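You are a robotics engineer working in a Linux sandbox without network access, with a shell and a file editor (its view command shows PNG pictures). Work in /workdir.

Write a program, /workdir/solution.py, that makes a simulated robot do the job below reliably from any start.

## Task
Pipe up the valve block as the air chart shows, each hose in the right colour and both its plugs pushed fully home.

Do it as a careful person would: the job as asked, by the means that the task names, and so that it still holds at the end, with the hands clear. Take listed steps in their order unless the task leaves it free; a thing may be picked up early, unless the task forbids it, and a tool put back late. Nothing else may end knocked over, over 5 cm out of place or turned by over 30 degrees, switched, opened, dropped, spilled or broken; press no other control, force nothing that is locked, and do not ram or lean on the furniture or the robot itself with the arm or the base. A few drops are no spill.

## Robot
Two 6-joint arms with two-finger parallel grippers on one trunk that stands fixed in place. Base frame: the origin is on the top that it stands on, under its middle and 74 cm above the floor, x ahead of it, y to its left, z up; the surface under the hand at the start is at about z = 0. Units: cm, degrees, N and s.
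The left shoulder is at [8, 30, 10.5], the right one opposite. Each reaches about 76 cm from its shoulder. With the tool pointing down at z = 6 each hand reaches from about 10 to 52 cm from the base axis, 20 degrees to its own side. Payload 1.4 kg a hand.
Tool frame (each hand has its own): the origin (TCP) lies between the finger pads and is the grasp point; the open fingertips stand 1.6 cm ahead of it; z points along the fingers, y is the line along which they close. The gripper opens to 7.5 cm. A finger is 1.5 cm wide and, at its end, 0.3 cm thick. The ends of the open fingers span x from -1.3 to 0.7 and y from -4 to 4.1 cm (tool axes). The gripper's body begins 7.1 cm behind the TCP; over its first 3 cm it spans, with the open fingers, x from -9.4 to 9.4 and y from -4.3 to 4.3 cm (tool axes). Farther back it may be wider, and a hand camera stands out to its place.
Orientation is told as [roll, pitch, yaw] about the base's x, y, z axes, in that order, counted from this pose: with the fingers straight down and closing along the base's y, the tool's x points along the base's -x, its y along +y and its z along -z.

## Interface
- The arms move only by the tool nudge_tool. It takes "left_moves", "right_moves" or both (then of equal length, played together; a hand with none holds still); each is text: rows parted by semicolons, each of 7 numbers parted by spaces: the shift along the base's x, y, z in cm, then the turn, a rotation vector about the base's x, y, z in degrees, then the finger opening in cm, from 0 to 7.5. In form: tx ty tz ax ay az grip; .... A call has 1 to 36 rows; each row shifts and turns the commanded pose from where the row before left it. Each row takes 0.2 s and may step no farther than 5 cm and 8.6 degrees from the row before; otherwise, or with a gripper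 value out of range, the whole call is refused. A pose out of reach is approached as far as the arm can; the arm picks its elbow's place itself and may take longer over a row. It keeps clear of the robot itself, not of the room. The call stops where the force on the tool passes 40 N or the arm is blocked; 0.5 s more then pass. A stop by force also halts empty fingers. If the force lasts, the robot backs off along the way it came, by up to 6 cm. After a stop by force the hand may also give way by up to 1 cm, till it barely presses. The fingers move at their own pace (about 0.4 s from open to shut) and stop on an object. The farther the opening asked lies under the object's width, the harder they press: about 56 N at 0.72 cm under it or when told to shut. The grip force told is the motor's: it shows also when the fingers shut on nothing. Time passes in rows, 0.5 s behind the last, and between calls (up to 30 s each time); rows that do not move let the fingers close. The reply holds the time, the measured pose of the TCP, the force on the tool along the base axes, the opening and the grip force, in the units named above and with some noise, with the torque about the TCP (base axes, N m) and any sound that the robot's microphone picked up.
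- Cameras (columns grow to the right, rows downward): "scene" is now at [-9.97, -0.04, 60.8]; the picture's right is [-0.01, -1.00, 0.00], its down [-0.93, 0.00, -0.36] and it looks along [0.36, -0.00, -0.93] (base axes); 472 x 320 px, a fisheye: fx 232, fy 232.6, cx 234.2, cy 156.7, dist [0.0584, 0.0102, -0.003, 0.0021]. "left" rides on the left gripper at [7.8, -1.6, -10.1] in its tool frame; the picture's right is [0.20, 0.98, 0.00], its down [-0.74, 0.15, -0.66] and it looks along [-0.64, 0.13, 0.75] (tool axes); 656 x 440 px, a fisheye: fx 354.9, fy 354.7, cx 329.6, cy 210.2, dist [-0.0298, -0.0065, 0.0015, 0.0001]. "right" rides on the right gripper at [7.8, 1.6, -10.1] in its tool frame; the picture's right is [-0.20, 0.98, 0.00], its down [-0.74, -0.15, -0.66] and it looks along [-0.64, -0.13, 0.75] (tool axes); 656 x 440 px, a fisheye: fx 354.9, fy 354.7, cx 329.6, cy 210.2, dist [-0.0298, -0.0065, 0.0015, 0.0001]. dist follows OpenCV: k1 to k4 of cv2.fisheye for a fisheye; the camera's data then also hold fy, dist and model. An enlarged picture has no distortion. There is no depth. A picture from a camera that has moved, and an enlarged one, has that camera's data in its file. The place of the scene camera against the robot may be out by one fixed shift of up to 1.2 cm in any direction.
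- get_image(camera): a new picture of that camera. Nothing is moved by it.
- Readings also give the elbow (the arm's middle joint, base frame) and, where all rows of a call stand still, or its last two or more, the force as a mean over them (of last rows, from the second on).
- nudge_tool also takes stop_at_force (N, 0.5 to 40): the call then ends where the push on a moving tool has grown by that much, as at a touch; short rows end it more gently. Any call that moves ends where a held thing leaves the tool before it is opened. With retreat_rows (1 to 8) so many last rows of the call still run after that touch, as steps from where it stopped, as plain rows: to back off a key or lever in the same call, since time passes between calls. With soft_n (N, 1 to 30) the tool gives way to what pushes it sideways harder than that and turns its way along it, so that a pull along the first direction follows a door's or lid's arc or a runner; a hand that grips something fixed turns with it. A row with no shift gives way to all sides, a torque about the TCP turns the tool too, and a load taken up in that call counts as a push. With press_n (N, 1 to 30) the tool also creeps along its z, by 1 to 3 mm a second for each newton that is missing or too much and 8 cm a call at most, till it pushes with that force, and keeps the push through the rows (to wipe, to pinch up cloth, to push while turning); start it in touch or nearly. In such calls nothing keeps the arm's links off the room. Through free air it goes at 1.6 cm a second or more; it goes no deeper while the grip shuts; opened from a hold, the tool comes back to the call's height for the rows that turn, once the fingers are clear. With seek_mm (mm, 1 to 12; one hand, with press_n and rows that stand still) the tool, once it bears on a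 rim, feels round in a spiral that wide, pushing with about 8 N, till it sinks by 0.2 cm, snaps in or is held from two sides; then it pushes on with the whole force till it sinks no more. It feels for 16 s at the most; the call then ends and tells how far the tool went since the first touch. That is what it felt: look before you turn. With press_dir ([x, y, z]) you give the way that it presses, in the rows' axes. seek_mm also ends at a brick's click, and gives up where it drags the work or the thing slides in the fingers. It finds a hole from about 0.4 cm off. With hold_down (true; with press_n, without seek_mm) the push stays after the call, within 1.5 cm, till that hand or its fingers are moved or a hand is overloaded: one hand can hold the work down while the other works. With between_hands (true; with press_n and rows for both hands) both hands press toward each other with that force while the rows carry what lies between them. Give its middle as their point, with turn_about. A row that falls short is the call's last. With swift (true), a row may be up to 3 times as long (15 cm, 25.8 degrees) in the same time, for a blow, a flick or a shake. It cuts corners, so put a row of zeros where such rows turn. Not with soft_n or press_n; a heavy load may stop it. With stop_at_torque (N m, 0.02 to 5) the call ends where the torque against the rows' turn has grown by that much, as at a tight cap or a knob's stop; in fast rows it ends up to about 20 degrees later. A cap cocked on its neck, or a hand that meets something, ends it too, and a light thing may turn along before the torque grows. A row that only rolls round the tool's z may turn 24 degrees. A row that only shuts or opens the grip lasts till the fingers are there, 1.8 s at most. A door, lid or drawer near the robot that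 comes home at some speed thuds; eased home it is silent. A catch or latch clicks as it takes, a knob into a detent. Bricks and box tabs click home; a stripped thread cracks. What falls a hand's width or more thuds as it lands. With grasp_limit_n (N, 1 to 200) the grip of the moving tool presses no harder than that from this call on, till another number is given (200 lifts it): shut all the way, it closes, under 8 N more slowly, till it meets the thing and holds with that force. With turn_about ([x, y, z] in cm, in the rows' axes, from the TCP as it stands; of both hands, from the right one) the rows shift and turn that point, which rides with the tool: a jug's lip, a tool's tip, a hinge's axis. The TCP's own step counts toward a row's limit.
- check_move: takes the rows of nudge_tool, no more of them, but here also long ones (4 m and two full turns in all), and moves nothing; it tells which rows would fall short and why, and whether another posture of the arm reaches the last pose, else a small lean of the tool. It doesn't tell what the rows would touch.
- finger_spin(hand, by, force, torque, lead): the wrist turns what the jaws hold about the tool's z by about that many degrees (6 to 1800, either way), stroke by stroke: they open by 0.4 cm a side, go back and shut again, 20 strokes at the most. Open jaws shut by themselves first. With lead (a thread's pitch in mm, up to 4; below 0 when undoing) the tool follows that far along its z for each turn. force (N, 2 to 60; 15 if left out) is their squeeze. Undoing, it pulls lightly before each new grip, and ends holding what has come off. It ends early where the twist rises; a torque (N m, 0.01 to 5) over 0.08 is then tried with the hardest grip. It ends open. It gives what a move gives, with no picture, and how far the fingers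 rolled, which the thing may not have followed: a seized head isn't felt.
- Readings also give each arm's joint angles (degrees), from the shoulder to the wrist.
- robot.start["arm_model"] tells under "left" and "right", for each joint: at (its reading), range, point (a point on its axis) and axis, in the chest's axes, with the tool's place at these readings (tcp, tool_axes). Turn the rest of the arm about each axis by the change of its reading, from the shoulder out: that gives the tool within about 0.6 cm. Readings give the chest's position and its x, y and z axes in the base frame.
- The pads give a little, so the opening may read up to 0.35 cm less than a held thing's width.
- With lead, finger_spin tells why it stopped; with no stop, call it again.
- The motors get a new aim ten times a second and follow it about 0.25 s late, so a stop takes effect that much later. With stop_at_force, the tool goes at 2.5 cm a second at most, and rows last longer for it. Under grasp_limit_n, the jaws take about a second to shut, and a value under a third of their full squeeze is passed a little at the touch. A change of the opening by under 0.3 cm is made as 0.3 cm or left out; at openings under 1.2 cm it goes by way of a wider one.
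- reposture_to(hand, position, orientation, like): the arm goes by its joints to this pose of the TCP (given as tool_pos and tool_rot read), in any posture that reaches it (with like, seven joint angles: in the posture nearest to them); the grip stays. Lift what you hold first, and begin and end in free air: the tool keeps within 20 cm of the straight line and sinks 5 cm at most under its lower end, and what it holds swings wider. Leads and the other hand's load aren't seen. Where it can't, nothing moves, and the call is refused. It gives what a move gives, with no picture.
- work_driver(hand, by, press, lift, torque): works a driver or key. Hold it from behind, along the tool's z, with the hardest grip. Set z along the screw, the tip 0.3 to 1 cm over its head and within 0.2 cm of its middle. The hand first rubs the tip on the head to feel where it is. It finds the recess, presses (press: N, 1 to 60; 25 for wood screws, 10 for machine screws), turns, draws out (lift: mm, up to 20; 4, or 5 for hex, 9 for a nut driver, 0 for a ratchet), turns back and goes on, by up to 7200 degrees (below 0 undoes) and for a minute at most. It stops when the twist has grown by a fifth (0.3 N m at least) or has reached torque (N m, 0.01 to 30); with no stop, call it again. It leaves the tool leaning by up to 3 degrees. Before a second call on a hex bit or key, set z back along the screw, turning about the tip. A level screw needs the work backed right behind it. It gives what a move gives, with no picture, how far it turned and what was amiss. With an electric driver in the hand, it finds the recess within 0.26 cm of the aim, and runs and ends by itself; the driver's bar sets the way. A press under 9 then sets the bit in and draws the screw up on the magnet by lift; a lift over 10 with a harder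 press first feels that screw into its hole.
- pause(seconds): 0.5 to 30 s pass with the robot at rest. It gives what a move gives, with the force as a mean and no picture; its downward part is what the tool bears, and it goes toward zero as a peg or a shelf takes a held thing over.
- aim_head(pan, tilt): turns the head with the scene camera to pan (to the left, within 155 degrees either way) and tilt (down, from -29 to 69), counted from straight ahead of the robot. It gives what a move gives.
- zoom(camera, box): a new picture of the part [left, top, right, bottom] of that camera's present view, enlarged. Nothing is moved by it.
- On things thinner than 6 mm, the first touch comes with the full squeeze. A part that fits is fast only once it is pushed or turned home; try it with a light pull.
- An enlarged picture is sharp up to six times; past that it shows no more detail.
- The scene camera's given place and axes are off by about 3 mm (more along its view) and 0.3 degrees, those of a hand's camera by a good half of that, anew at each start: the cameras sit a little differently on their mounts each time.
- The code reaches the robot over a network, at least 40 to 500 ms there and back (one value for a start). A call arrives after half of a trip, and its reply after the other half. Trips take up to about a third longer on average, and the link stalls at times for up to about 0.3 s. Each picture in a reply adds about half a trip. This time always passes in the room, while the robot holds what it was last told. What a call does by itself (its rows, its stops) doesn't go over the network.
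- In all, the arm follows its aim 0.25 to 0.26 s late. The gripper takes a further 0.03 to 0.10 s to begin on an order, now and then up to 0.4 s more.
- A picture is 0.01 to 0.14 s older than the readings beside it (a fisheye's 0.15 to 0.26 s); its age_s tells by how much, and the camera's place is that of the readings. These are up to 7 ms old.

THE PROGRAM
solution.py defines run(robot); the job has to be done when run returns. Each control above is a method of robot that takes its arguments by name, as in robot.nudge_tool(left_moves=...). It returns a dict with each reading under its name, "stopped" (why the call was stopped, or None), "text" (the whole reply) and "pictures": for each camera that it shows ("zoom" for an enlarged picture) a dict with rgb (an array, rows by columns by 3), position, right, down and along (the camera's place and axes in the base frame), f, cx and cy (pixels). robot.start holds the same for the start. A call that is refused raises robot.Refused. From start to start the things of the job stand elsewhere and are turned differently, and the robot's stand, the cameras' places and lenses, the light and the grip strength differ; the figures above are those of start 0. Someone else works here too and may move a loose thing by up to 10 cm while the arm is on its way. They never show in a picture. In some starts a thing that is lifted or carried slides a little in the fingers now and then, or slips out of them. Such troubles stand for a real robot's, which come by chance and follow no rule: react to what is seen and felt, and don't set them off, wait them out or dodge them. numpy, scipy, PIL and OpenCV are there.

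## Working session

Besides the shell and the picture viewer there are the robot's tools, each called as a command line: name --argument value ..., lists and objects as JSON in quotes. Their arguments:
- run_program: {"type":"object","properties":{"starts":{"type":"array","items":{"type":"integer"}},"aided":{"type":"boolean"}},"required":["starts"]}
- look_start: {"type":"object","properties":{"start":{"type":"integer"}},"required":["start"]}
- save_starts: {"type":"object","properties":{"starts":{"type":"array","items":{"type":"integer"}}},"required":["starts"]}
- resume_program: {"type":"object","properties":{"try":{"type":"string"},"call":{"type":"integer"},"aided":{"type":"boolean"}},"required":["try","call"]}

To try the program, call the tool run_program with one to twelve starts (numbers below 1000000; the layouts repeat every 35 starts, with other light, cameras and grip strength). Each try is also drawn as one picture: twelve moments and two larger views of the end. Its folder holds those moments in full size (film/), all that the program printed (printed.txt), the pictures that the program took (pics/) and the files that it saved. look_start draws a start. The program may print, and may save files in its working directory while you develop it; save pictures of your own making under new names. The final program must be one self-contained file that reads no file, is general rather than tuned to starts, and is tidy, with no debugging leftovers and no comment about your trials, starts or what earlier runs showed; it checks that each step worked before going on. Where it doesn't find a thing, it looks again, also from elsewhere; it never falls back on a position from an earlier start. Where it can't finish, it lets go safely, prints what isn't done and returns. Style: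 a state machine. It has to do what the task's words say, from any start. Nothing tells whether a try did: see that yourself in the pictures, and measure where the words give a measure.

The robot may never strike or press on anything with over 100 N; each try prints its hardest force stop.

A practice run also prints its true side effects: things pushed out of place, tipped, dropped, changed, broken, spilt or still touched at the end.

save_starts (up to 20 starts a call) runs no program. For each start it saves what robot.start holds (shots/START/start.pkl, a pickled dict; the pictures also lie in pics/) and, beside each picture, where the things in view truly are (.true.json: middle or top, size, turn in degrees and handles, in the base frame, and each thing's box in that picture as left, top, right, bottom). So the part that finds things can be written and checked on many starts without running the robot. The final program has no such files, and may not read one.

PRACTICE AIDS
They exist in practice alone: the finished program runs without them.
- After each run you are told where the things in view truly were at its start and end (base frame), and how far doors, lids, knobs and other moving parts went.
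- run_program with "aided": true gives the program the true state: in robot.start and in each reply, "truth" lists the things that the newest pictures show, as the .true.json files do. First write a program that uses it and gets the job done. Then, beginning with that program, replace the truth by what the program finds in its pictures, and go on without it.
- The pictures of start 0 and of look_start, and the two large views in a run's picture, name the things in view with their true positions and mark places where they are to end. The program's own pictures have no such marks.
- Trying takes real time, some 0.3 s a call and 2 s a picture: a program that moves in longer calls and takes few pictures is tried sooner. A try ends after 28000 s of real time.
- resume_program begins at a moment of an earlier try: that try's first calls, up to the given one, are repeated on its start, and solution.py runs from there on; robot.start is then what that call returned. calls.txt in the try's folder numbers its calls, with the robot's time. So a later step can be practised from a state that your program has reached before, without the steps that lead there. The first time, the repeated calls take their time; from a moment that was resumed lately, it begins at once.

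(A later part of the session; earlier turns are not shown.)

```bash
cd /workdir; ls; ls dev dev/src; wc -l dev/src/*; cat dev/build.sh; ls runs | tail -30
```

```text
__pycache__
dev
pics
runs
shots
solution.py
start0
dev:
a1.py
a2.py
a3.py
a4.py
base.py
build.sh
cam.py
depths.py
drift.py
e1.py
e2.py
e3.py
e4.py
e5.py
e6.py
e7.py
e8.py
e9.py
grips.py
held.pkl
heldset.py
heldtest.py
lib.py
m1.py
mont.py
offs.py
probe15.py
rec.py
replay.py
src
src_014
sumlog.py
t1.py
t10.py
t11.py
t12.py
t13.py
t14.py
t15.py
t16.py
t17.py
t18.py
t19.py
t2.py
t20.py
t21.py
t22.py
t23.py
t24.py
t3.py
t4.py
t5.py
t6.py
t7.py
t8.py
t9.py
t_ik.py
v.py

dev/src:
p0_head.py
p1_geom.py
p2_jig.py
p3_plug.py
p4_table.py
p5_plan.py
p6_rig.py
p7_job.py
   47 dev/src/p0_head.py
  268 dev/src/p1_geom.py
  233 dev/src/p2_jig.py
  169 dev/src/p3_plug.py
  242 dev/src/p4_table.py
  295 dev/src/p5_plan.py
  144 dev/src/p6_rig.py
  418 dev/src/p7_job.py
 1816 total
#!/bin/bash
# build.sh dev | clean
cd /workdir
if [ "$1" = clean ]; then cat dev/src/p*.py | grep -v '# DEV$' | cat -s > /tmp/s.py; python dev/tidy.py /tmp/s.py > solution.py
else cat dev/src/p*.py dev/rec.py "${@:2}" > solution.py; fi
python -m py_compile solution.py && wc -l solution.py
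009_start12
009_start14
009_start2
009_start3
009_start5
009_start6
009_start7
009_start8
009_start9
010_start0
010_start1
010_start2
010_start6
011_start0
011_start2
011_start6
012_start0
013_start0
013_start2
014_start1
014_start10
014_start11
014_start3
014_start4
014_start5
014_start6
014_start7
014_start8
014_start9
015_start1
```

```bash
cd /workdir; cat dev/src/p0_head.py dev/src/p1_geom.py dev/src/p2_jig.py
```

```text
"""Pipe up the valve block as the air chart shows.

The head camera finds the fittings, reads the chart and maps the hoses. Each plug is then
taken by its body, lined up with its fitting in the hand camera and pushed until it snaps home.
Lengths are in cm, angles in degrees, forces in N.
"""
import itertools
from dataclasses import dataclass

import cv2
import numpy as np
from scipy import ndimage
from scipy.optimize import least_squares, linear_sum_assignment
from scipy.spatial.transform import Rotation

AHEAD, LEFT, UP = np.eye(3)

# The robot.
SIDES = {"left": 1, "right": -1}
ARM_BASE = {"left": np.array([6.0, 30.0, 0.0]), "right": np.array([6.0, -30.0, 0.0])}
TOOL_DOWN = np.diag([-1.0, 1.0, -1.0])
JOINT_LIMITS = np.array([[-148, 173], [-88, 118], [2, 175], [-88, 88], [2, 178], [-118, 118]])
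LEAST_ELBOW = 49.0
SHOULDER, UPPER_ARM, FOREARM, ELBOW_CRANK, WRIST_LINK = (2.0, 10.5), 26.4, 25.2, 13.75, 7.36
WRIST = np.array([-4.4, 0.0, -16.63])
JOINT_STIFFNESS = np.array([400.0, 400.0, 400.0, 13.0, 13.0, 13.0])
LEAN = 38.0
TRAVEL_Z = 19.0

# The jig, in its own frame: origin in the mouth of the middle fitting, x into the block.
PORT_Y = np.array([25.0, 18.0, 8.0, 4.0, 0.0, -4.0, -8.0, -18.0, -23.0, -33.5])
VALVE_PORTS = [2, 3, 4, 5, 6]
OTHER_PORTS = [0, 1, 7, 8, 9]
PORT_Z = 4.5
FACE_X = 0.835
BORE_R = 0.41
CHART_FOOT = np.array([19.75, 0.0, 7.0])
CHART_TILT = 17.9
CHART_ROWS = (20.95, 16.5, 12.0, 7.5, 3.05)

# The plug, measured back from its tip.
PLUG_LENGTH, BODY_FRONT, COLLAR_FRONT = 4.5, 1.6, 4.2
STEM_R, BODY_R, COLLAR_R = 0.3, 0.7, 0.63
COLOURS = ("blue", "orange", "white")
HOSE_LENGTH = {"blue": 34.2, "orange": 34.2, "white": 45.5}
HOME_DEPTH = 1.58


# ---------------------------------------------------------------- geometry

def unit(v):
    v = np.asarray(v, float)
    return v / np.maximum(np.linalg.norm(v, axis=-1, keepdims=True), 1e-12)


def heading(angle):
    a = np.radians(angle)
    return np.stack([np.cos(a), np.sin(a), np.zeros_like(a)], axis=-1)


def bearing(v):
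    return np.degrees(np.arctan2(v[..., 1], v[..., 0]))


def wrap(angle):
    return (angle + 180.0) % 360.0 - 180.0


def spin(vector):
    return Rotation.from_rotvec(vector, degrees=True).as_matrix()


def spin_of(matrix):
    return Rotation.from_matrix(matrix).as_rotvec(degrees=True)


def turn_onto(a, b):
    """The smallest rotation vector that turns direction a onto direction b."""
    axis = np.cross(a, b)
    return unit(axis) * np.degrees(np.arctan2(np.linalg.norm(axis), a @ b))


@dataclass
class Pose:
    pos: np.ndarray
    rot: np.ndarray

    def __matmul__(self, other):
        return Pose(self.place(other.pos), self.rot @ other.rot)

    def inverse(self):
        return Pose(-self.rot.T @ self.pos, self.rot.T)

    def place(self, points):
        return np.asarray(points) @ self.rot.T + self.pos

    def local(self, points):
        return (np.asarray(points) - self.pos) @ self.rot

    def shifted(self, shift):
        return Pose(self.pos + shift, self.rot)

    def turned(self, vector, about):
        turn = spin(vector)
        return Pose(about + turn @ (self.pos - about), turn @ self.rot)

    def toward(self, other, share):
        turn = spin(share * spin_of(other.rot @ self.rot.T))
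        return Pose(self.pos + share * (other.pos - self.pos), turn @ self.rot)


ORIGIN = Pose(np.zeros(3), np.eye(3))


def tool_axes(yaw, lean=LEAN, roll=0.0):
    """Fingers down and leaning toward `yaw`, then rolled about that heading."""
    return spin(UP * yaw) @ spin(AHEAD * roll) @ spin(-LEFT * lean) @ TOOL_DOWN


def tool_angles(rot):
    """The yaw, lean and roll that tool_axes takes."""
    yaw, roll, pitch = Rotation.from_matrix(rot @ TOOL_DOWN).as_euler("ZXY", degrees=True)
    return np.array([yaw, -pitch, roll])


def arm_joints(side, pose):
    """The joint angles that give a tool pose, or come nearest to it."""
    wrist = pose.place(WRIST)
    azimuth = bearing(wrist - ARM_BASE[side])
    out, across = heading(azimuth), heading(azimuth + 90.0)
    fingers = pose.rot[:, 2]
    last = unit(fingers - (fingers @ across) * across)
    knuckle = wrist - WRIST_LINK * last - ARM_BASE[side]
    reach, height = knuckle @ out - SHOULDER[0], knuckle[2] - SHOULDER[1]
    span = np.clip(np.hypot(reach, height), 5.0, UPPER_ARM + FOREARM - 0.3)
    shoulder = np.degrees(np.arctan2(reach, height)
                          - np.arccos((UPPER_ARM**2 + span**2 - FOREARM**2) / (2 * UPPER_ARM * span)))
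    elbow = ELBOW_CRANK + np.degrees(np.arccos((span**2 - UPPER_ARM**2 - FOREARM**2) / (2 * UPPER_ARM * FOREARM)))
    pitch = wrap(np.degrees(np.arctan2(last @ out, last[2])) - shoulder - elbow)
    swing = 90.0 + SIDES[side] * np.degrees(np.arcsin(fingers @ across))
    roll = SIDES[side] * turn_onto(np.cross(across, last), pose.rot[:, 0]) @ -fingers
    return np.array([-SIDES[side] * azimuth, shoulder, elbow, pitch, swing, roll])


def arm_pose(side, joints):
    """The tool pose that joint angles give."""
    turn, shoulder, elbow, pitch, swing, roll = joints
    out, across = heading(-SIDES[side] * turn), heading(90.0 - SIDES[side] * turn)

    def link(angle):
        return np.sin(np.radians(angle)) * out + np.cos(np.radians(angle)) * UP

    last = link(shoulder + elbow + pitch)
    wrist = (ARM_BASE[side] + SHOULDER[0] * out + SHOULDER[1] * UP + UPPER_ARM * link(shoulder)
             + FOREARM * link(shoulder + elbow - ELBOW_CRANK) + WRIST_LINK * last)
    fingers = np.sin(np.radians(swing)) * last - SIDES[side] * np.cos(np.radians(swing)) * across
    back = spin(-SIDES[side] * roll * fingers) @ np.cross(across, last)
    rot = np.column_stack([back, np.cross(fingers, back), fingers])
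    return Pose(wrist - rot @ WRIST, rot)


def joint_margin(side, pose):
    """How far the joints are from their ends, and the arm from being stretched."""
    joints = arm_joints(side, pose)
    return min((joints - JOINT_LIMITS[:, 0]).min(), (JOINT_LIMITS[:, 1] - joints).min(), joints[2] - LEAST_ELBOW)


def strained(side, pose, point, force):
    """The pose to ask for so that the soft joints hold `pose` while `point` pushes with `force`."""
    joints, carried = arm_joints(side, pose), pose.local(point)
    levers = np.array([arm_pose(side, joints + step).place(carried) - point for step in np.eye(6) * 0.01])
    torques = levers @ force / 100.0 / np.radians(0.01)
    return arm_pose(side, joints + np.degrees(torques / JOINT_STIFFNESS))


def straight(start, goal):
    """Poses along a straight line, without the start."""
    turn = np.linalg.norm(spin_of(goal.rot @ start.rot.T))
    count = int(max(np.linalg.norm(goal.pos - start.pos) / 2.5, turn / 7.0)) + 1
    return [start.toward(goal, share) for share in np.linspace(0, 1, count + 1)[1:]]


def swung(side, start, goal):
    """Poses that the hand passes when all joints turn evenly, without the start."""
    first, last = (np.clip(arm_joints(side, pose), *JOINT_LIMITS.T) for pose in (start, goal))
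    count = int(np.abs(last - first).max() / 5.0) + 1
    return [arm_pose(side, joints) for joints in np.linspace(first, last, count + 1)[1:]]


# ---------------------------------------------------------------- pictures

class Picture:
    """A white-balanced picture with its lens and the pose of its camera."""

    def __init__(self, data, gains=None):
        rgb = np.asarray(data["rgb"], np.float32)
        self.gains = self.grey_gains(rgb) if gains is None else gains
        self.rgb = rgb * self.gains
        u, _, v = np.linalg.svd(np.array([data["right"], data["down"], data["along"]]).T)
        self.pose = Pose(np.array(data["position"], float), u @ v)
        self.focal = np.array([data["f"], data.get("fy", data["f"])], float)
        self.centre = np.array([data["cx"], data["cy"]], float)
        self.dist = data["dist"] if data.get("model") == "fisheye" else None
        self.size = np.array(rgb.shape[1::-1])

    @staticmethod
    def grey_gains(rgb):
        pixels = cv2.blur(rgb, (5, 5))[::4, ::4].reshape(-1, 3) + 1.0
        level = pixels.mean(axis=1)
        pixels = pixels[(level > np.percentile(level, 45)) & (level < 245)]
        tint = np.median(pixels / pixels.mean(axis=1, keepdims=True), axis=0)
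        return (1.0 / tint).astype(np.float32)

    def bent(self, angle):
        square = angle * angle
        k = self.dist
        return 1 + square * (k[0] + square * (k[1] + square * (k[2] + square * k[3])))

    def pixels(self, points, pose=None):
        q = (pose or self.pose).local(points)
        if self.dist is None:
            scale = 1.0 / np.maximum(q[..., 2], 1e-3)
        else:
            radius = np.maximum(np.hypot(q[..., 0], q[..., 1]), 1e-9)
            angle = np.arctan2(radius, q[..., 2])
            scale = angle * self.bent(angle) / radius
        return q[..., :2] * scale[..., None] * self.focal + self.centre

    def rays(self, pixels):
        xy = (np.asarray(pixels, float) - self.centre) / self.focal
        depth = np.ones(xy.shape[:-1])
        if self.dist is not None:
            radius = np.maximum(np.linalg.norm(xy, axis=-1), 1e-9)
            angle = radius
            for _ in range(8):
                angle = radius / self.bent(angle)
            depth = radius / np.tan(angle)
        return unit(np.concatenate([xy, depth[..., None]], axis=-1)) @ self.pose.rot.T

    def inside(self, pixels, border=0.0):
        return ((pixels >= border) & (pixels <= self.size - 1 - border)).all(axis=-1)

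    def colours(self, points, pose=None):
        return lookup(self.rgb, self.pixels(points, pose))


def best_view(pictures, point):
    return min(pictures, key=lambda picture: np.abs(picture.pixels(point) - picture.size / 2).max())


def lookup(image, pixels):
    """Bilinear samples of an image at an array of (column, row) places."""
    flat = np.clip(pixels.reshape(-1, 2), -1e4, 1e4).astype(np.float32)
    padded = np.resize(flat, (len(flat) // 1024 + 1, 1024, 2))
    values = cv2.remap(image, padded, None, cv2.INTER_LINEAR, borderMode=cv2.BORDER_REPLICATE)
    channels = image.shape[2:]
    return values.reshape((-1,) + channels)[:len(flat)].reshape(pixels.shape[:-1] + channels)


def sheet(centre, right, down, half_width, half_height, step):
    """A grid of points on a plane, laid out like a picture."""
    columns = np.arange(-round(half_width / step), round(half_width / step) + 1) * step
    rows = np.arange(-round(half_height / step), round(half_height / step) + 1) * step
    return centre + columns[None, :, None] * right + rows[:, None, None] * down


def ramp(values, low, high):
    return np.clip((values - low) / (high - low), 0.0, 1.0)


def blur(image, sigma):
    return cv2.GaussianBlur(image, (0, 0), sigma)


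def brightness(rgb):
    return rgb.mean(axis=-1)


def ring_blue(rgb):
    red, green, blue = np.moveaxis(rgb, -1, 0)
    return ramp((blue - np.maximum(red, green)) / (blue + 12), 0.1, 0.35)


def brass(rgb):
    red, green, blue = np.moveaxis(rgb, -1, 0)
    return (ramp((np.minimum(red, green) - blue) / (red + 12), 0.1, 0.3)
            * ramp((red - green) / (red + 12), 0.5, 0.35))


def hose_blue(rgb):
    red, green, blue = np.moveaxis(rgb, -1, 0)
    return ramp((blue - red) / (blue + 12), 0.25, 0.55) * ramp((green - red) / (blue + 12), 0.1, 0.22)


def hose_orange(rgb):
    red, green, _ = np.moveaxis(rgb, -1, 0)
    return ramp((red - green) / (red + 12), 0.25, 0.45)


def hose_colour(rgb):
    return COLOURS[np.argmax([hose_blue(rgb).mean(), hose_orange(rgb).mean(), 0.4])]


def peak_offset(before, peak, after):
    bend = np.minimum(before - 2 * peak + after, -1e-9)
    return np.clip(0.5 * (before - after) / bend, -0.5, 0.5)


def best_match(scores):
    """The top of a score map as (column, row), finer than a pixel, and its height."""
    inner = scores[1:-1, 1:-1]
    row, column = np.add(np.unravel_index(inner.argmax(), inner.shape), 1)
    return np.array([column + peak_offset(*scores[row, column - 1:column + 2]),
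                     row + peak_offset(*scores[row - 1:row + 2, column])]), scores[row, column]


# ---------------------------------------------------------------- the jig

FACE_STEP = 0.04
FACE_SPANS = [(15.0, 27.5), (-10.2, 10.2), (-25.5, -15.5), (-36.0, -31.0)]
CHART_DOWN = -np.array([np.sin(np.radians(CHART_TILT)), 0.0, np.cos(np.radians(CHART_TILT))])


def port_point(port):
    return LEFT * PORT_Y[port]


def mosaic(pictures, points):
    """Colours at points, each from the picture that has it farthest from its edge."""
    colours = np.zeros(points.shape, np.float32)
    best = np.zeros(points.shape[:-1])
    for picture in pictures:
        pixels = picture.pixels(points)
        depth = np.minimum(pixels, picture.size - 1 - pixels).min(axis=-1)
        better = depth > best
        colours[better], best[better] = lookup(picture.rgb, pixels[better]), depth[better]
    return colours


def find_jig_roughly(pictures):
    """The jig's pose from its row of blue rings on brass nuts, or None."""
    step = 0.15
    points = sheet(np.array([39.0, 0.0, PORT_Z]), LEFT, AHEAD, 62.0, 12.0, step)
    rgb = blur(mosaic(pictures, points), 0.7)
    rings = blur(ring_blue(rgb) * (1 - hose_blue(rgb)), 2.5)
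    nuts = np.roll(blur(brass(rgb), 2.5), -round(1.3 / step), axis=0)
    fittings = np.sqrt(np.minimum(rings, 0.4) * np.minimum(nuts, 0.3))
    best = (0.0, None)
    for yaw, scale in itertools.product(np.arange(-12, 12.1, 0.5), (0.98, 1.0, 1.02)):
        offsets = np.rint(PORT_Y[:, None] * heading(yaw + 90.0)[:2] * scale / step).astype(int)
        score = sum(np.roll(fittings, -offset, axis=(0, 1)) for offset in offsets) / len(PORT_Y)
        if score.max() > best[0]:
            best = (score.max(), Pose(points.reshape(-1, 3)[score.argmax()], spin(UP * yaw)))
    return best[1] if best[0] > 0.1 else None


def bore_scores(rgb, step):
    """How much each place of a square-on picture looks like the mouth of a free fitting."""
    radius = np.linalg.norm(sheet(np.zeros(3), AHEAD, LEFT, 0.64, 0.64, step), axis=-1)
    mask = (radius < 0.64).astype(np.float32)
    ring = ramp(radius, BORE_R - 0.04, BORE_R + 0.04).astype(np.float32)
    blueness = blur(rgb[..., 2] - 0.5 * (rgb[..., 0] + rgb[..., 1]), 0.8)
    scores = cv2.matchTemplate(blueness, ring, cv2.TM_CCOEFF_NORMED, mask=mask)
    blue_share = cv2.matchTemplate(ring_blue(blur(rgb, 0.8)), ring * mask, cv2.TM_CCORR)
    return np.nan_to_num(scores, posinf=0, neginf=0) * ramp(blue_share / (ring * mask).sum(), 0.1, 0.4)


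def find_bore(picture, camera, port, reach):
    """Where a fitting's mouth shows on its own plane for a camera pose in the jig's frame."""
    points = sheet(port_point(port), -LEFT, -UP, reach + 0.64, reach + 0.64, FACE_STEP)
    scores = bore_scores(picture.colours(points, camera), FACE_STEP)
    place, score = best_match(scores)
    shift = (place - (np.array(scores.shape[::-1]) - 1) / 2) * FACE_STEP
    return port_point(port) - shift[0] * LEFT - shift[1] * UP, score


def refine_jig(pictures, jig):
    """The jig's pose in the head camera's frame from the mouths of all fittings, or None."""
    for reach in (0.9, 0.3):
        seen = []
        for port in range(len(PORT_Y)):
            picture = best_view(pictures, jig.place(port_point(port)))
            point, score = find_bore(picture, jig.inverse() @ picture.pose, port, reach)
            if score > 0.45:
                seen.append((port, picture, picture.pixels(jig.place(point))))
        if len(seen) < 7:
            return None

        def pose(v):
            return Pose(v[:3], spin(UP * v[3]))

        def misfit(v):
            return np.concatenate([picture.pixels(pose(v).place(port_point(port))) - pixel
                                   for port, picture, pixel in seen])

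        fit = least_squares(misfit, np.append(jig.pos, bearing(jig.rot[:, 0])), loss="soft_l1")
        jig = pose(fit.x)
    return jig if np.median(np.abs(fit.fun)) < 1.0 else None


@dataclass
class Landmark:
    """A patch of lettering on an upright plane of the jig, as the head camera saw it."""
    centre: np.ndarray
    down: np.ndarray
    step: float
    patch: np.ndarray

    def scores(self, picture, camera, reach):
        half_height, half_width = (np.array(self.patch.shape) // 2 + round(reach / self.step)) * self.step
        if not picture.inside(picture.pixels(self.centre, camera), 8):
            return None
        view = picture.colours(sheet(self.centre, -LEFT, self.down, half_width, half_height, self.step), camera)
        return cv2.matchTemplate(blur(brightness(view), 1.0), self.patch, cv2.TM_CCOEFF_NORMED)

    def find(self, picture, camera, reach):
        scores = self.scores(picture, camera, reach)
        if scores is None:
            return self.centre, 0.0
        place, score = best_match(scores)
        shift = (place - (np.array(scores.shape[::-1]) - 1) / 2) * self.step
        return self.centre - shift[0] * LEFT + shift[1] * self.down, score


def pick_landmarks(pictures, jig, points, down, step, half, spacing):
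    """Patches of a plane whose pattern pins them down both ways."""
    grey = blur(brightness(mosaic(pictures, jig.place(points))), 0.6)
    contrast = np.sqrt(np.maximum(cv2.cornerMinEigenVal(np.log(grey + 10), 2 * half - 3), 0))
    free = np.zeros(grey.shape, np.uint8)
    free[half:-half, half:-half] = contrast[half:-half, half:-half] > 0.45 * contrast.max()
    marks = []
    while free.any():
        row, column = np.unravel_index((contrast * free).argmax(), grey.shape)
        patch = grey[row - half:row + half + 1, column - half:column + half + 1]
        marks.append(Landmark(points[row, column], down, step, patch))
        cv2.circle(free, (int(column), int(row)), round(spacing / step), 0, -1)
    return marks


def face_landmarks(pictures, jig):
    marks = []
    for low, high in FACE_SPANS:
        points = sheet(np.array([FACE_X, (low + high) / 2, 2.55]), -LEFT, -UP, (high - low) / 2, 1.45, FACE_STEP)
        marks += pick_landmarks(pictures, jig, points, -UP, FACE_STEP, 17, 0.9)
    return marks


def chart_landmarks(picture, jig):
    points = sheet(CHART_FOOT - 7.5 * CHART_DOWN, -LEFT, CHART_DOWN, 20.5, 7.3, 0.1)
    return pick_landmarks([picture], jig, points, CHART_DOWN, 0.1, 17, 3.0)


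def locate_camera(picture, guess, face_marks, chart_marks):
    """A hand camera's true pose in the jig's frame, or None if too little of the jig shows."""
    near = [mark for mark in face_marks if abs(mark.centre[1] - guess.pos[1]) < 19.0]
    ports = [port for port in range(len(PORT_Y)) if abs(PORT_Y[port] - guess.pos[1]) < 19.0]
    votes = [mark.scores(picture, guess, 2.6) for mark in near if abs(mark.centre[1] - guess.pos[1]) < 12.0]
    votes = [ramp(ndimage.maximum_filter(vote, 13), 0.55, 0.9) for vote in votes if vote is not None]
    if not votes:
        return None
    place, _ = best_match(blur(sum(votes), 3.0))
    shift = (place - (votes[0].shape[0] - 1) / 2) * FACE_STEP
    camera = guess.shifted(shift[0] * LEFT + shift[1] * UP)
    pivot = guess.place([0.0, 0.0, 14.0])

    def pose(v):
        return guess.turned(v[3:], pivot).shifted(v[:3])

    values = np.append(camera.pos - guess.pos, np.zeros(3))
    for face_reach, chart_reach in ((0.7, None), (0.5, 2.0), (0.2, 0.6)):
        found = [(mark.centre, *mark.find(picture, camera, face_reach), 0.75) for mark in near]
        found += [(port_point(port), *find_bore(picture, camera, port, face_reach), 0.55) for port in ports]
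        on_face = sum(score > needed for _, _, score, needed in found)
        if chart_reach:
            found += [(mark.centre, *mark.find(picture, camera, chart_reach), 0.75) for mark in chart_marks]
        if on_face < 3:
            return None
        points, seen = np.array([(point, seen) for point, seen, score, needed in found if score > needed]).swapaxes(0, 1)
        pixels = picture.pixels(seen, camera)

        def misfit(v):
            return np.concatenate([(picture.pixels(points, pose(v)) - pixels).ravel(), v[:3] / 4.0, v[3:] / 12.0])

        for scale in (3.0, 0.7):
            values = least_squares(misfit, values, loss="cauchy", f_scale=scale).x
        camera = pose(values)
    good = np.linalg.norm(picture.pixels(points, camera) - pixels, axis=1) < 1.2
    locate_camera.debug = (points, pixels, good, on_face)  # DEV
    if good[:on_face].sum() < 4 or np.ptp(points[:on_face][good[:on_face], 1]) < 3.5:
        return None
    return camera



# ---------------------------------------------------------------- the chart

@dataclass
class Line:
    """One line of the chart: a hose colour and the two fittings that it joins."""
    colour: str
    ports: tuple


def last_word(cell):
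    """The last word in a cell of the chart, with a margin of a fifth of its height."""
    ink = cell < 0.5 * (np.median(cell) + cell.min())
    columns, rows = np.flatnonzero(ink.any(axis=0)), np.flatnonzero(ink.any(axis=1))
    if len(rows) < 10 or len(columns) < 10:
        return None
    first = columns[np.diff(columns).argmax() + 1]
    word = cell[rows[0]:rows[-1] + 1, first:columns[-1] + 1]
    return np.pad(word, len(word) // 5, constant_values=np.median(cell))


def label_likeness(word, label):
    """How well a word, at whatever size, matches the middle of a fitting's label."""
    best = 0.0
    for height in np.arange(1.2, 2.1, 0.05):
        scale = height / FACE_STEP / len(word)
        scaled = blur(cv2.resize(word, None, fx=scale, fy=scale, interpolation=cv2.INTER_AREA), 1.0)
        top, left = (np.array(label.shape) - scaled.shape) // 2 - 6
        if min(top, left) > 0:
            best = max(best, cv2.matchTemplate(label[top:-top, left:-left], scaled, cv2.TM_CCOEFF_NORMED).max())
    return best


def read_chart(chart, faces, jig):
    """The chart's lines, by matching its words to the fittings' labels; None if unreadable."""
    labels = [blur(brightness(mosaic(faces, jig.place(
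        sheet(np.array([FACE_X, y, 2.05]), -LEFT, -UP, 3.2, 1.4, FACE_STEP)))), 0.6) for y in PORT_Y]

    def cut(y, height, half_width, half_height):
        centre = CHART_FOOT + y * LEFT - height * CHART_DOWN
        return chart.colours(jig.place(sheet(centre, -LEFT, CHART_DOWN, half_width, half_height, 0.05)))

    ends = []
    for ports, y, half_width in ((VALVE_PORTS, 13.15, 6.1), (OTHER_PORTS, -12.8, 6.5)):
        words = [last_word(brightness(cut(y, height, half_width, 1.35))) for height in CHART_ROWS]
        if any(word is None for word in words):
            return None
        likeness = np.array([[label_likeness(word, labels[port]) for port in ports] for word in words])
        rows, picks = linear_sum_assignment(-likeness)
        read_chart.debug = getattr(read_chart, "debug", []) + [likeness]  # DEV
        if likeness[rows, picks].min() < 0.55:
            return None
        ends.append([ports[pick] for pick in picks])
    colours = [hose_colour(cut(0.4, height - 0.45, 5.0, 0.25)) for height in CHART_ROWS]
    return [Line(colour, tuple(sorted(ports))) for colour, *ports in zip(colours, *ends)]
```

```bash
cd /workdir; cat dev/src/p3_plug.py dev/src/p4_table.py
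```

```text
# ---------------------------------------------------------------- plugs, close up

@dataclass(eq=False)
class Plug:
    colour: str
    middle: np.ndarray
    axis: np.ndarray
    score: float = 0.0
    port: int = None

    def at(self, back):
        """The point of its axis that lies so far behind the tip."""
        return self.middle + (PLUG_LENGTH / 2 - back) * self.axis

    def moved(self, pose):
        return Plug(self.colour, pose.place(self.middle), pose.rot @ self.axis, self.score)


BODY_EDGE, COLLAR_EDGE, ANY_EDGE = range(3)


def rim(back, radius, angles, outward, kind):
    return [(back, radius, angle, outward, kind) for angle in angles]


def flanks(backs, radius, kind):
    return [(back, radius, angle, 0, kind) for back in backs for angle in (-87, 87)]


COLLAR_OUTLINE = (rim(COLLAR_FRONT, COLLAR_R, range(-80, 81, 10), 1, COLLAR_EDGE)
                  + rim(PLUG_LENGTH, COLLAR_R, range(95, 266, 10), -1, COLLAR_EDGE))
LOOSE_OUTLINE = np.array(COLLAR_OUTLINE + flanks(np.linspace(1.8, 3.7, 10), BODY_R, BODY_EDGE)
                         + rim(BODY_FRONT, BODY_R, range(-80, 81, 10), 1, BODY_EDGE)
                         + rim(0.12, STEM_R, range(-75, 76, 30), 1, ANY_EDGE)
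                         + flanks((0.3, 0.6), STEM_R, ANY_EDGE))
HELD_OUTLINE = np.array(COLLAR_OUTLINE + rim(PLUG_LENGTH, COLLAR_R, range(-55, 56, 10), 1, COLLAR_EDGE))


class PlugFinder:
    """Fits the outline of a plug, seen from behind and above, to the edges in a picture."""

    def __init__(self, picture, colour, outline):
        self.picture, self.colour, self.outline = picture, colour, outline
        self.kinds = np.where((colour == "white") & (np.abs(outline[:, 2] - 180) < 60), ANY_EDGE, outline[:, 4]).astype(int)
        self.random = np.random.default_rng(0)

    def layers(self, sigma):
        rgb = blur(self.picture.rgb, sigma)
        light = np.log(brightness(rgb) + 12)
        tint = (rgb[..., 2] - rgb[..., 0]) / (np.median(brightness(rgb)) * 0.4 + brightness(rgb) + 8)
        collar = {"blue": tint, "orange": -tint, "white": 0.7 * light}[self.colour]
        return np.dstack([-light, 0.7 * collar, light]).astype(np.float32)

    def edges(self, middles, axes):
        """Points of the outline for many poses, and the outward normals there."""
        back, radius, angle, outward, _ = self.outline.T[..., None]
        eye = self.picture.pose.pos
        middles, axes = middles[:, None], axes[:, None]
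        side = unit(np.cross(axes, eye - middles))
        radial = np.cos(np.radians(angle)) * np.cross(side, axes) + np.sin(np.radians(angle)) * side
        points = middles + (PLUG_LENGTH / 2 - back) * axes + radius * radial
        tangent = np.where(outward == 0, axes, np.cross(axes, radial))
        normals = unit(np.cross(tangent, points - eye))
        return points, normals * np.sign((normals * radial).sum(axis=-1, keepdims=True))

    def contrasts(self, layers, inner, outer):
        step = (lookup(layers, inner) - lookup(layers, outer))[..., np.arange(len(self.kinds)), self.kinds]
        step = np.where(self.kinds == ANY_EDGE, 0.7 * np.abs(step), step)
        return step / (np.abs(step) + 0.2)

    def straddle(self, middles, axes, gap):
        points, normals = self.edges(middles, axes)
        return self.picture.pixels(points - gap * normals), self.picture.pixels(points + gap * normals)

    def search(self, guess, reach, turns):
        """The best pose on a grid of shifts across the view and turns about the vertical."""
        eye, gap = self.picture.pose, 0.12
        depth = eye.local(guess.middle)[2]
        scale = self.picture.focal[0] / depth
        layers = self.layers(0.05 * scale)
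        shifts = sheet(np.zeros(3), AHEAD, LEFT, reach, reach, 0.1).reshape(-1, 3)
        shifts = shifts[np.linalg.norm(shifts, axis=1) <= reach]
        offsets = shifts[:, None, :2] * scale
        best = Plug(self.colour, guess.middle, guess.axis, -1.0)
        for turn in turns:
            axis = spin(UP * turn) @ guess.axis
            inner, outer = self.straddle(guess.middle[None], axis[None], gap)
            scores = self.contrasts(layers, inner + offsets, outer + offsets).mean(axis=1)
            if scores.max() > best.score:
                best = Plug(self.colour, guess.middle + eye.rot @ shifts[scores.argmax()], axis, scores.max())
        return best

    def refine(self, plug, depth_spread, turn_spread):
        """Climbs to the best fit in all five freedoms, with ever finer edges."""
        ray = unit(plug.middle - self.picture.pose.pos)
        side = unit(np.cross(plug.axis, ray))
        frame = np.array([side, np.cross(ray, side), ray])
        scale = self.picture.focal[0] / np.linalg.norm(plug.middle - self.picture.pose.pos)

        def poses(v):
            axes = unit(plug.axis + v[:, 3:4] * side + v[:, 4:5] * np.cross(side, plug.axis))
            return plug.at(3.5) + v[:, :3] @ frame + (3.5 - PLUG_LENGTH / 2) * axes, axes

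        mean = np.zeros(5)
        spread = np.diag([0.1, 0.1, depth_spread, np.radians(turn_spread), np.radians(turn_spread)]) ** 2
        for gap in (0.1, 0.06, 0.035, 0.025):
            layers = self.layers(max(0.4 * gap * scale, 1.0))
            for _ in range(4):
                trials = self.random.multivariate_normal(mean, spread, 160)
                scores = self.contrasts(layers, *self.straddle(*poses(trials), gap)).mean(axis=1)
                elite = trials[np.argsort(-scores)[:20]]
                spread = 0.4 * spread + 0.6 * (elite - mean).T @ (elite - mean) / len(elite)
                mean = elite.mean(axis=0)
        middles, axes = poses(mean[None])
        score = self.contrasts(self.layers(0.02 * scale), *self.straddle(middles, axes, 0.05)).mean()
        return Plug(self.colour, middles[0], axes[0], float(score))


def sight_loose_plug(picture, guess, reach):
    finder = PlugFinder(picture, guess.colour, LOOSE_OUTLINE)
    return finder.refine(finder.search(guess, reach, range(-18, 19, 6)), 0.7, 6.0)


def sight_held_plug(picture, guess, hinge, spread):
    """The jaws leave a plug free to slide and to pitch about `hinge`: its collar shows where it
    is, and the edges of its nose how it is pitched."""
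    collar = PlugFinder(picture, guess.colour, HELD_OUTLINE)
    plug = collar.refine(collar.search(guess, 1.1, [0]), 0.5, 0.0)
    between_jaws = np.arange(2.0, 63.0, 2.0) * np.sign((picture.pose.pos - plug.middle) @ hinge)
    pitches = np.arange(-16.0, 16.01, 0.1)
    level = unit(guess.axis - (guess.axis @ hinge) * hinge)
    axes = spin(pitches[:, None] * hinge) @ level
    pivot = (COLLAR_FRONT + PLUG_LENGTH) / 2
    middles = plug.at(pivot) + (pivot - PLUG_LENGTH / 2) * axes
    nose = np.array(rim(BODY_FRONT, BODY_R, between_jaws, 1, BODY_EDGE))
    points, _ = PlugFinder(picture, guess.colour, nose).edges(middles, axes)
    strip = lookup(blur(picture.rgb, 1.0), picture.pixels(points))
    slope = np.gradient(ndimage.gaussian_filter(np.log(strip + 15), (1.5, 0.8, 0)), axis=0)
    edge = np.linalg.norm(slope - ndimage.median_filter(slope, (25, 1, 1)), axis=-1)
    edge[ndimage.maximum_filter(ring_blue(strip) + brass(strip), (15, 5)) > 0.6] = 0.0
    evidence = (edge / (edge + 0.02)).mean(axis=1)
    best = np.argmax(evidence - 0.02 * (pitches / spread) ** 2)
    sight_held_plug.debug = (pitches, evidence, best, nose)  # DEV
    plug = collar.refine(Plug(guess.colour, middles[best], axes[best]), 0.15, 0.0)
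    return Plug(guess.colour, plug.middle, axes[best], plug.score)


def collar_colour(picture, plug):
    face = np.array(rim(PLUG_LENGTH, 0.42, range(0, 360, 10), 1, COLLAR_EDGE))
    points, _ = PlugFinder(picture, plug.colour, face).edges(plug.middle[None], plug.axis[None])
    return hose_colour(picture.colours(points))


def plug_in_port(jig, port, colour, depth):
    return Plug(colour, jig.place(port_point(port) + (depth - PLUG_LENGTH / 2) * AHEAD), jig.rot[:, 0], 1.0, port)


def seated_depth(picture, jig, port, colour):
    """How deep a plug sits in a fitting, from where its collar shows; None if there is none."""
    home = plug_in_port(jig, port, colour, HOME_DEPTH)
    finder = PlugFinder(picture, colour, np.array(COLLAR_OUTLINE))
    shifts = sheet(-0.6 * AHEAD, LEFT, AHEAD, 0.3, 1.0, 0.02).reshape(-1, 3)
    middles = home.middle + shifts @ jig.rot.T
    edges = finder.straddle(middles, np.broadcast_to(home.axis, middles.shape), 0.12)
    scores = finder.contrasts(finder.layers(0.9), *edges).mean(axis=1)
    seated_depth.debug = scores.max()  # DEV
    return HOME_DEPTH + shifts[scores.argmax(), 0] if scores.max() > 0.41 else None


# ---------------------------------------------------------------- hoses on the table

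MAP_STEP, MAP_Z = 0.1, 0.6
DARK = len(COLOURS)
TRACE_STEP = 0.6
SAG_LENGTH = 13.0


def disc(radius):
    return cv2.getStructuringElement(cv2.MORPH_ELLIPSE, (2 * round(radius / MAP_STEP) + 1,) * 2)


class TableMap:
    """Pictures laid flat on the table, as one layer for each hose colour and one for dark bodies."""

    def __init__(self, pictures, centre, half_x, half_y):
        self.eye = pictures[0].pose.pos
        self.points = sheet(np.array([*centre[:2], MAP_Z]), LEFT, AHEAD, half_y, half_x, MAP_STEP)
        rgb = blur(mosaic(pictures, self.points), 0.8)
        grey = brightness(rgb)
        light = grey / (cv2.medianBlur(np.clip(grey, 0, 255).astype(np.uint8), 61) + 1.0)
        plain = ramp(np.ptp(rgb, axis=-1) / (rgb.max(axis=-1) + 12), 0.35, 0.15)
        blue = ramp((rgb[..., 2] - rgb[..., 0]) / (rgb[..., 2] + 12), 0.2, 0.45)
        ridge = cv2.morphologyEx(np.log(grey + 10), cv2.MORPH_TOPHAT, disc(0.7))
        self.totes = cv2.morphologyEx((blur(blue, 1.5) > 0.3).astype(np.uint8), cv2.MORPH_OPEN, disc(1.5))
        self.layers = np.dstack([blue, hose_orange(rgb), ramp(ridge, 0.08, 0.25) * ramp(light, 1.06, 1.22) * plain,
                                 ramp(light, 0.8, 0.55) * plain]).astype(np.float32)
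        self.layers[cv2.dilate(self.totes | (grey < 1), disc(0.4)) > 0] = 0.0
        self.unclaimed = self.layers.copy()

    def cells(self, points):
        return (points - self.points[0, 0])[..., 1::-1] / MAP_STEP

    def blank(self, balls):
        """Wipes out what the robot covers; each ball is a middle and a radius."""
        for middle, radius in balls:
            radius *= self.eye[2] / (self.eye[2] - middle[2]) / MAP_STEP
            for layers in (self.layers, self.unclaimed):
                cv2.circle(layers, self.cells(self.flat(middle)).astype(int).tolist(), int(radius), (0, 0, 0, 0), -1)

    def claim(self, hose):
        """Takes a finished hose out of the search for the others."""
        line = cv2.polylines(np.zeros_like(self.totes), [np.int32(self.cells(self.flat(hose.path)))], False, 1, 7)
        self.unclaimed[line > 0, COLOURS.index(hose.colour)] = 0.0

    def at(self, points, layers=None):
        return lookup(self.layers if layers is None else layers, self.cells(points))

    def flat(self, points):
        """Where points above the table show in the map."""
        return self.eye + (points - self.eye) * (self.eye[2] - MAP_Z) / (self.eye[2] - points[..., 2:])

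    def raised(self, points, heights):
        return self.eye + (points - self.eye) * (self.eye[2] - heights[:, None]) / (self.eye[2] - MAP_Z)

    def offset_of(self, near, reach):
        """How far things in a smaller map seem moved against this one, and how well they agree."""
        half_x, half_y = np.array(near.layers.shape[:2]) // 2 * MAP_STEP + reach
        around = self.at(sheet(near.points.mean(axis=(0, 1)), LEFT, AHEAD, half_y, half_x, MAP_STEP))
        weights = np.array([1, 1, 1, 0.6], np.float32)
        scores = cv2.matchTemplate(blur(around * weights, 3.5) + 0.004, blur(near.layers * weights, 3.5), cv2.TM_CCORR_NORMED)
        place, score = best_match(scores)
        shift = reach - place * MAP_STEP
        return shift[0] * LEFT + shift[1] * AHEAD, score


def find_loose_plugs(table, jig):
    """All that looks like a plug: a dark body with a collar and a hose of one colour behind it."""
    places = table.points[::2, ::2][blur(table.layers[..., DARK], 3.0)[::2, ::2] > 0.35]
    places = places[(jig.local(places)[:, 0] < 1.0) | (np.abs(jig.local(places)[:, 1] + 2.0) > 40.0)]
    if not len(places):
        return []
    axes = heading(np.arange(0.0, 360.0, 7.5))

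    def sample(axis, backs, sides, layers=None):
        offsets = (2.8 - np.array(backs))[:, None, None] * axis + np.array(sides)[:, None] * np.cross(UP, axis)
        return table.at(places[:, None, None] + offsets, layers)

    scores = []
    for axis in axes:
        body = sample(axis, (1.8, 2.3, 2.8, 3.3, 3.8), (-0.45, 0, 0.45))
        body = (body[..., DARK] + 0.4 * body[..., :DARK].max(axis=-1)).mean(axis=(1, 2))
        beside = sample(axis, (1.0, 2.0, 2.8, 3.6), (-1.25, 1.25))[..., DARK].mean(axis=(1, 2))
        collar = sample(axis, (4.35,), (-0.4, 0, 0.4), table.unclaimed)[..., :DARK].mean(axis=(1, 2))
        hose = sample(axis, (5.0, 5.6, 6.2, 6.8), (-0.15, 0.15), table.unclaimed)[..., :DARK].max(axis=2).mean(axis=1)
        scores.append((body * (1 - 0.6 * beside))[:, None] * np.sqrt(collar * hose))
    scores, plugs = np.array(scores), []
    while scores.max() > 0.3:
        turn, place, colour = np.unravel_index(scores.argmax(), scores.shape)
        middle = places[place] + (2.8 - PLUG_LENGTH / 2) * axes[turn]
        plugs.append(Plug(COLOURS[colour], np.append(middle[:2], BODY_R), axes[turn], scores.max()))
        distance = np.linalg.norm(places - places[place], axis=1)
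        scores[np.ix_(axes @ axes[turn] > 0.7, distance < 1.3, [colour])] = 0.0
        scores[:, distance < 2.6] *= 1.0 - 0.5 * plugs[-1].score
    return plugs


class Trace:
    """A beam search along all ways that a hose may take from one of its plugs."""

    def __init__(self, table, plug):
        self.table, self.plug = table, plug
        self.own = blur(table.unclaimed[..., COLOURS.index(plug.colour)], 1.0) / 0.9
        self.evidence = np.clip(np.maximum(self.own, 0.45 * table.layers.max(axis=-1)), 0, 1)
        self.stages = []
        points, angles = table.flat(plug.at(PLUG_LENGTH))[None], np.array([bearing(-plug.axis)])
        costs, turns = np.zeros(1), np.arange(-24.0, 24.1, 6.0)
        for _ in range(round((HOSE_LENGTH[plug.colour] + 9.0) / TRACE_STEP)):
            parents = np.repeat(np.arange(len(costs)), len(turns))
            angles = (angles[:, None] + turns).ravel()
            steps = TRACE_STEP * heading(angles)
            points = points[parents] + steps
            seen = (table.at(points, self.evidence) + table.at(points - steps / 2, self.evidence)) / 2
            costs = (costs[:, None] + (turns / 17.0) ** 2).ravel() + 1.5 * (1 - seen)
            order = np.argsort(costs)
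            cells = np.rint(np.column_stack([points[order, :2] / 0.25, angles[order] / 6.0])) @ [1e7, 1e4, 1.0]
            keep = order[np.sort(np.unique(cells, return_index=True)[1])[:900]]
            points, angles, costs = points[keep], angles[keep], costs[keep]
            self.stages.append((points, angles, costs, parents[keep]))

    def path(self, stage, index):
        points = []
        for stage_points, _, _, parents in self.stages[stage::-1]:
            points.append(stage_points[index])
            index = parents[index]
        return np.array(points[::-1])

    def lifted(self, path, other):
        """The path in space: a hose sags from a fitting down to the table."""
        along = TRACE_STEP * np.arange(1, len(path) + 1)
        heights = np.full(len(path), MAP_Z)
        for plug, distance in ((self.plug, along), (other, along[::-1])):
            if plug is not None and plug.port is not None:
                heights = np.maximum(heights, PORT_Z * np.cos(np.pi / 2 * np.minimum(distance / (SAG_LENGTH + 3.0), 1)))
        return self.table.raised(path, heights)

    def to(self, other):
        """The cost and the path of the best way to another plug."""
        end, angle = self.table.flat(other.at(PLUG_LENGTH)), bearing(other.axis)
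        length = HOSE_LENGTH[other.colour] + 1.5 * sum(plug.port is not None for plug in (self.plug, other))
        totals = [costs + np.minimum(np.linalg.norm(points - end, axis=1) / 0.5, 20.0) ** 2 + (wrap(angles - angle) / 20.0) ** 2
                  + (((stage + 1) * TRACE_STEP - length) / 1.5) ** 2
                  for stage, (points, angles, costs, _) in enumerate(self.stages)]
        stage = int(np.argmin([total.min() for total in totals]))
        return totals[stage].min(), self.lifted(self.path(stage, totals[stage].argmin()), other)

    def open_ended(self):
        """The hose as far as it can be seen."""
        path = self.path(round(HOSE_LENGTH[self.plug.colour] / TRACE_STEP), 0)
        gain = np.cumsum(np.minimum(self.table.at(path, self.own), 1.0) - 0.5)
        path = self.lifted(path[:max(gain.argmax(), 4) + 1], None)
        axis = heading(bearing(path[-1] - path[-4]))
        return Hose([self.plug, Plug(self.plug.colour, path[-1] + axis * PLUG_LENGTH / 2, axis)], path, sure=False)


@dataclass
class Hose:
    """A hose from its first plug to its second. A plug that is hidden has no score."""
    plugs: list
    path: np.ndarray
    doubt: float = 0.0
    sure: bool = True

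    @property
    def colour(self):
        return self.plugs[0].colour

    def loose(self):
        return [plug for plug in self.plugs if plug.port is None]

    def path_from(self, plug):
        return self.path if plug is self.plugs[0] else self.path[::-1]

    def same_as(self, other):
        return all(plug.score and min(np.linalg.norm(plug.middle - twin.middle) for twin in other.plugs) < 2.5
                   for plug in self.plugs)


def gaps(points, others):
    """How far each point is from the nearest of the others, as seen from above."""
    return np.linalg.norm(points[:, None, :2] - others[:, :2], axis=-1).min(axis=1)


def groupings(items, count):
    """All ways to pick up to `count` pairs or single ones from a list."""
    if not items or not count:
        return [[]]
    first, rest = items[0], items[1:]
    ways = groupings(rest, count)
    for second in rest + [None]:
        ways += [[(first, second)] + way for way in groupings([item for item in rest if item != second], count - 1)]
    return ways


def find_hoses(table, plugs, count, earlier):
    """Joins the plugs of one colour into `count` hoses. A hose that has not moved keeps the
    credit it had in the `earlier` look. Returns the hoses and all that were considered."""
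    traces = [Trace(table, plug) for plug in plugs]
    hoses, costs = {}, {}
    for i, trace in enumerate(traces):
        hoses[i, None] = trace.open_ended()
        costs[i, None] = 70.0 - len(hoses[i, None].path) * TRACE_STEP / 2
        for j in range(i + 1, len(plugs)):
            costs[i, j], path = trace.to(plugs[j])
            hoses[i, j] = Hose([plugs[i], plugs[j]], path)

    def cost(way):
        used = {index for pair in way for index in pair}
        unused = sum(200.0 if plug.port is not None else 25.0 * plug.score for i, plug in enumerate(plugs) if i not in used)
        doubts = [old.doubt for pair in way for old in earlier if old.same_as(hoses[pair])]
        shared = sum((gaps(hoses[a].path, hoses[b].path) < 0.4).sum() for a, b in itertools.combinations(way, 2))
        return (sum(costs[pair] for pair in way) + 66.0 * (count - len(way)) + unused + min(doubts + [10.0])
                + 0.8 * max(shared - 5, 0))

    ways = sorted(((cost(way), way) for way in groupings(list(range(len(plugs))), count)), key=lambda item: item[0])
    lowest, best = ways[0]
    for pair, hose in hoses.items():
        hose.doubt = min(total for total, way in ways if pair in way) - lowest
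        hose.sure &= count == 1 or min(total for total, way in ways if pair not in way) - lowest > 5.0
    find_hoses.debug = [(round(float(total), 1), way) for total, way in ways[:3]], costs  # DEV
    return [hoses[pair] for pair in best], list(hoses.values())


def map_hoses(table, jig, lines, seated, earlier):
    """All hoses: first those with both plugs in their fittings, then the rest, colour by colour."""
    hoses, in_port = [], {plug.port: plug for plug in seated}
    for line in lines:
        if all(port in in_port for port in line.ports):
            first, second = (in_port.pop(port) for port in line.ports)
            hoses.append(Hose([first, second], Trace(table, first).to(second)[1]))
            table.claim(hoses[-1])
    loose = [plug for plug in find_loose_plugs(table, jig)
             if all(np.linalg.norm(plug.middle - table.flat(seat.middle)) > 2.5 for seat in seated)]
    for colour in COLOURS:
        count = sum(line.colour == colour for line in lines) - sum(hose.colour == colour for hose in hoses)
        plugs = [plug for plug in [*in_port.values(), *loose] if plug.colour == colour][:2 * count + 2]
        if count:
            found, earlier[colour] = find_hoses(table, plugs, count, earlier[colour])
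            hoses += found
    return hoses
```

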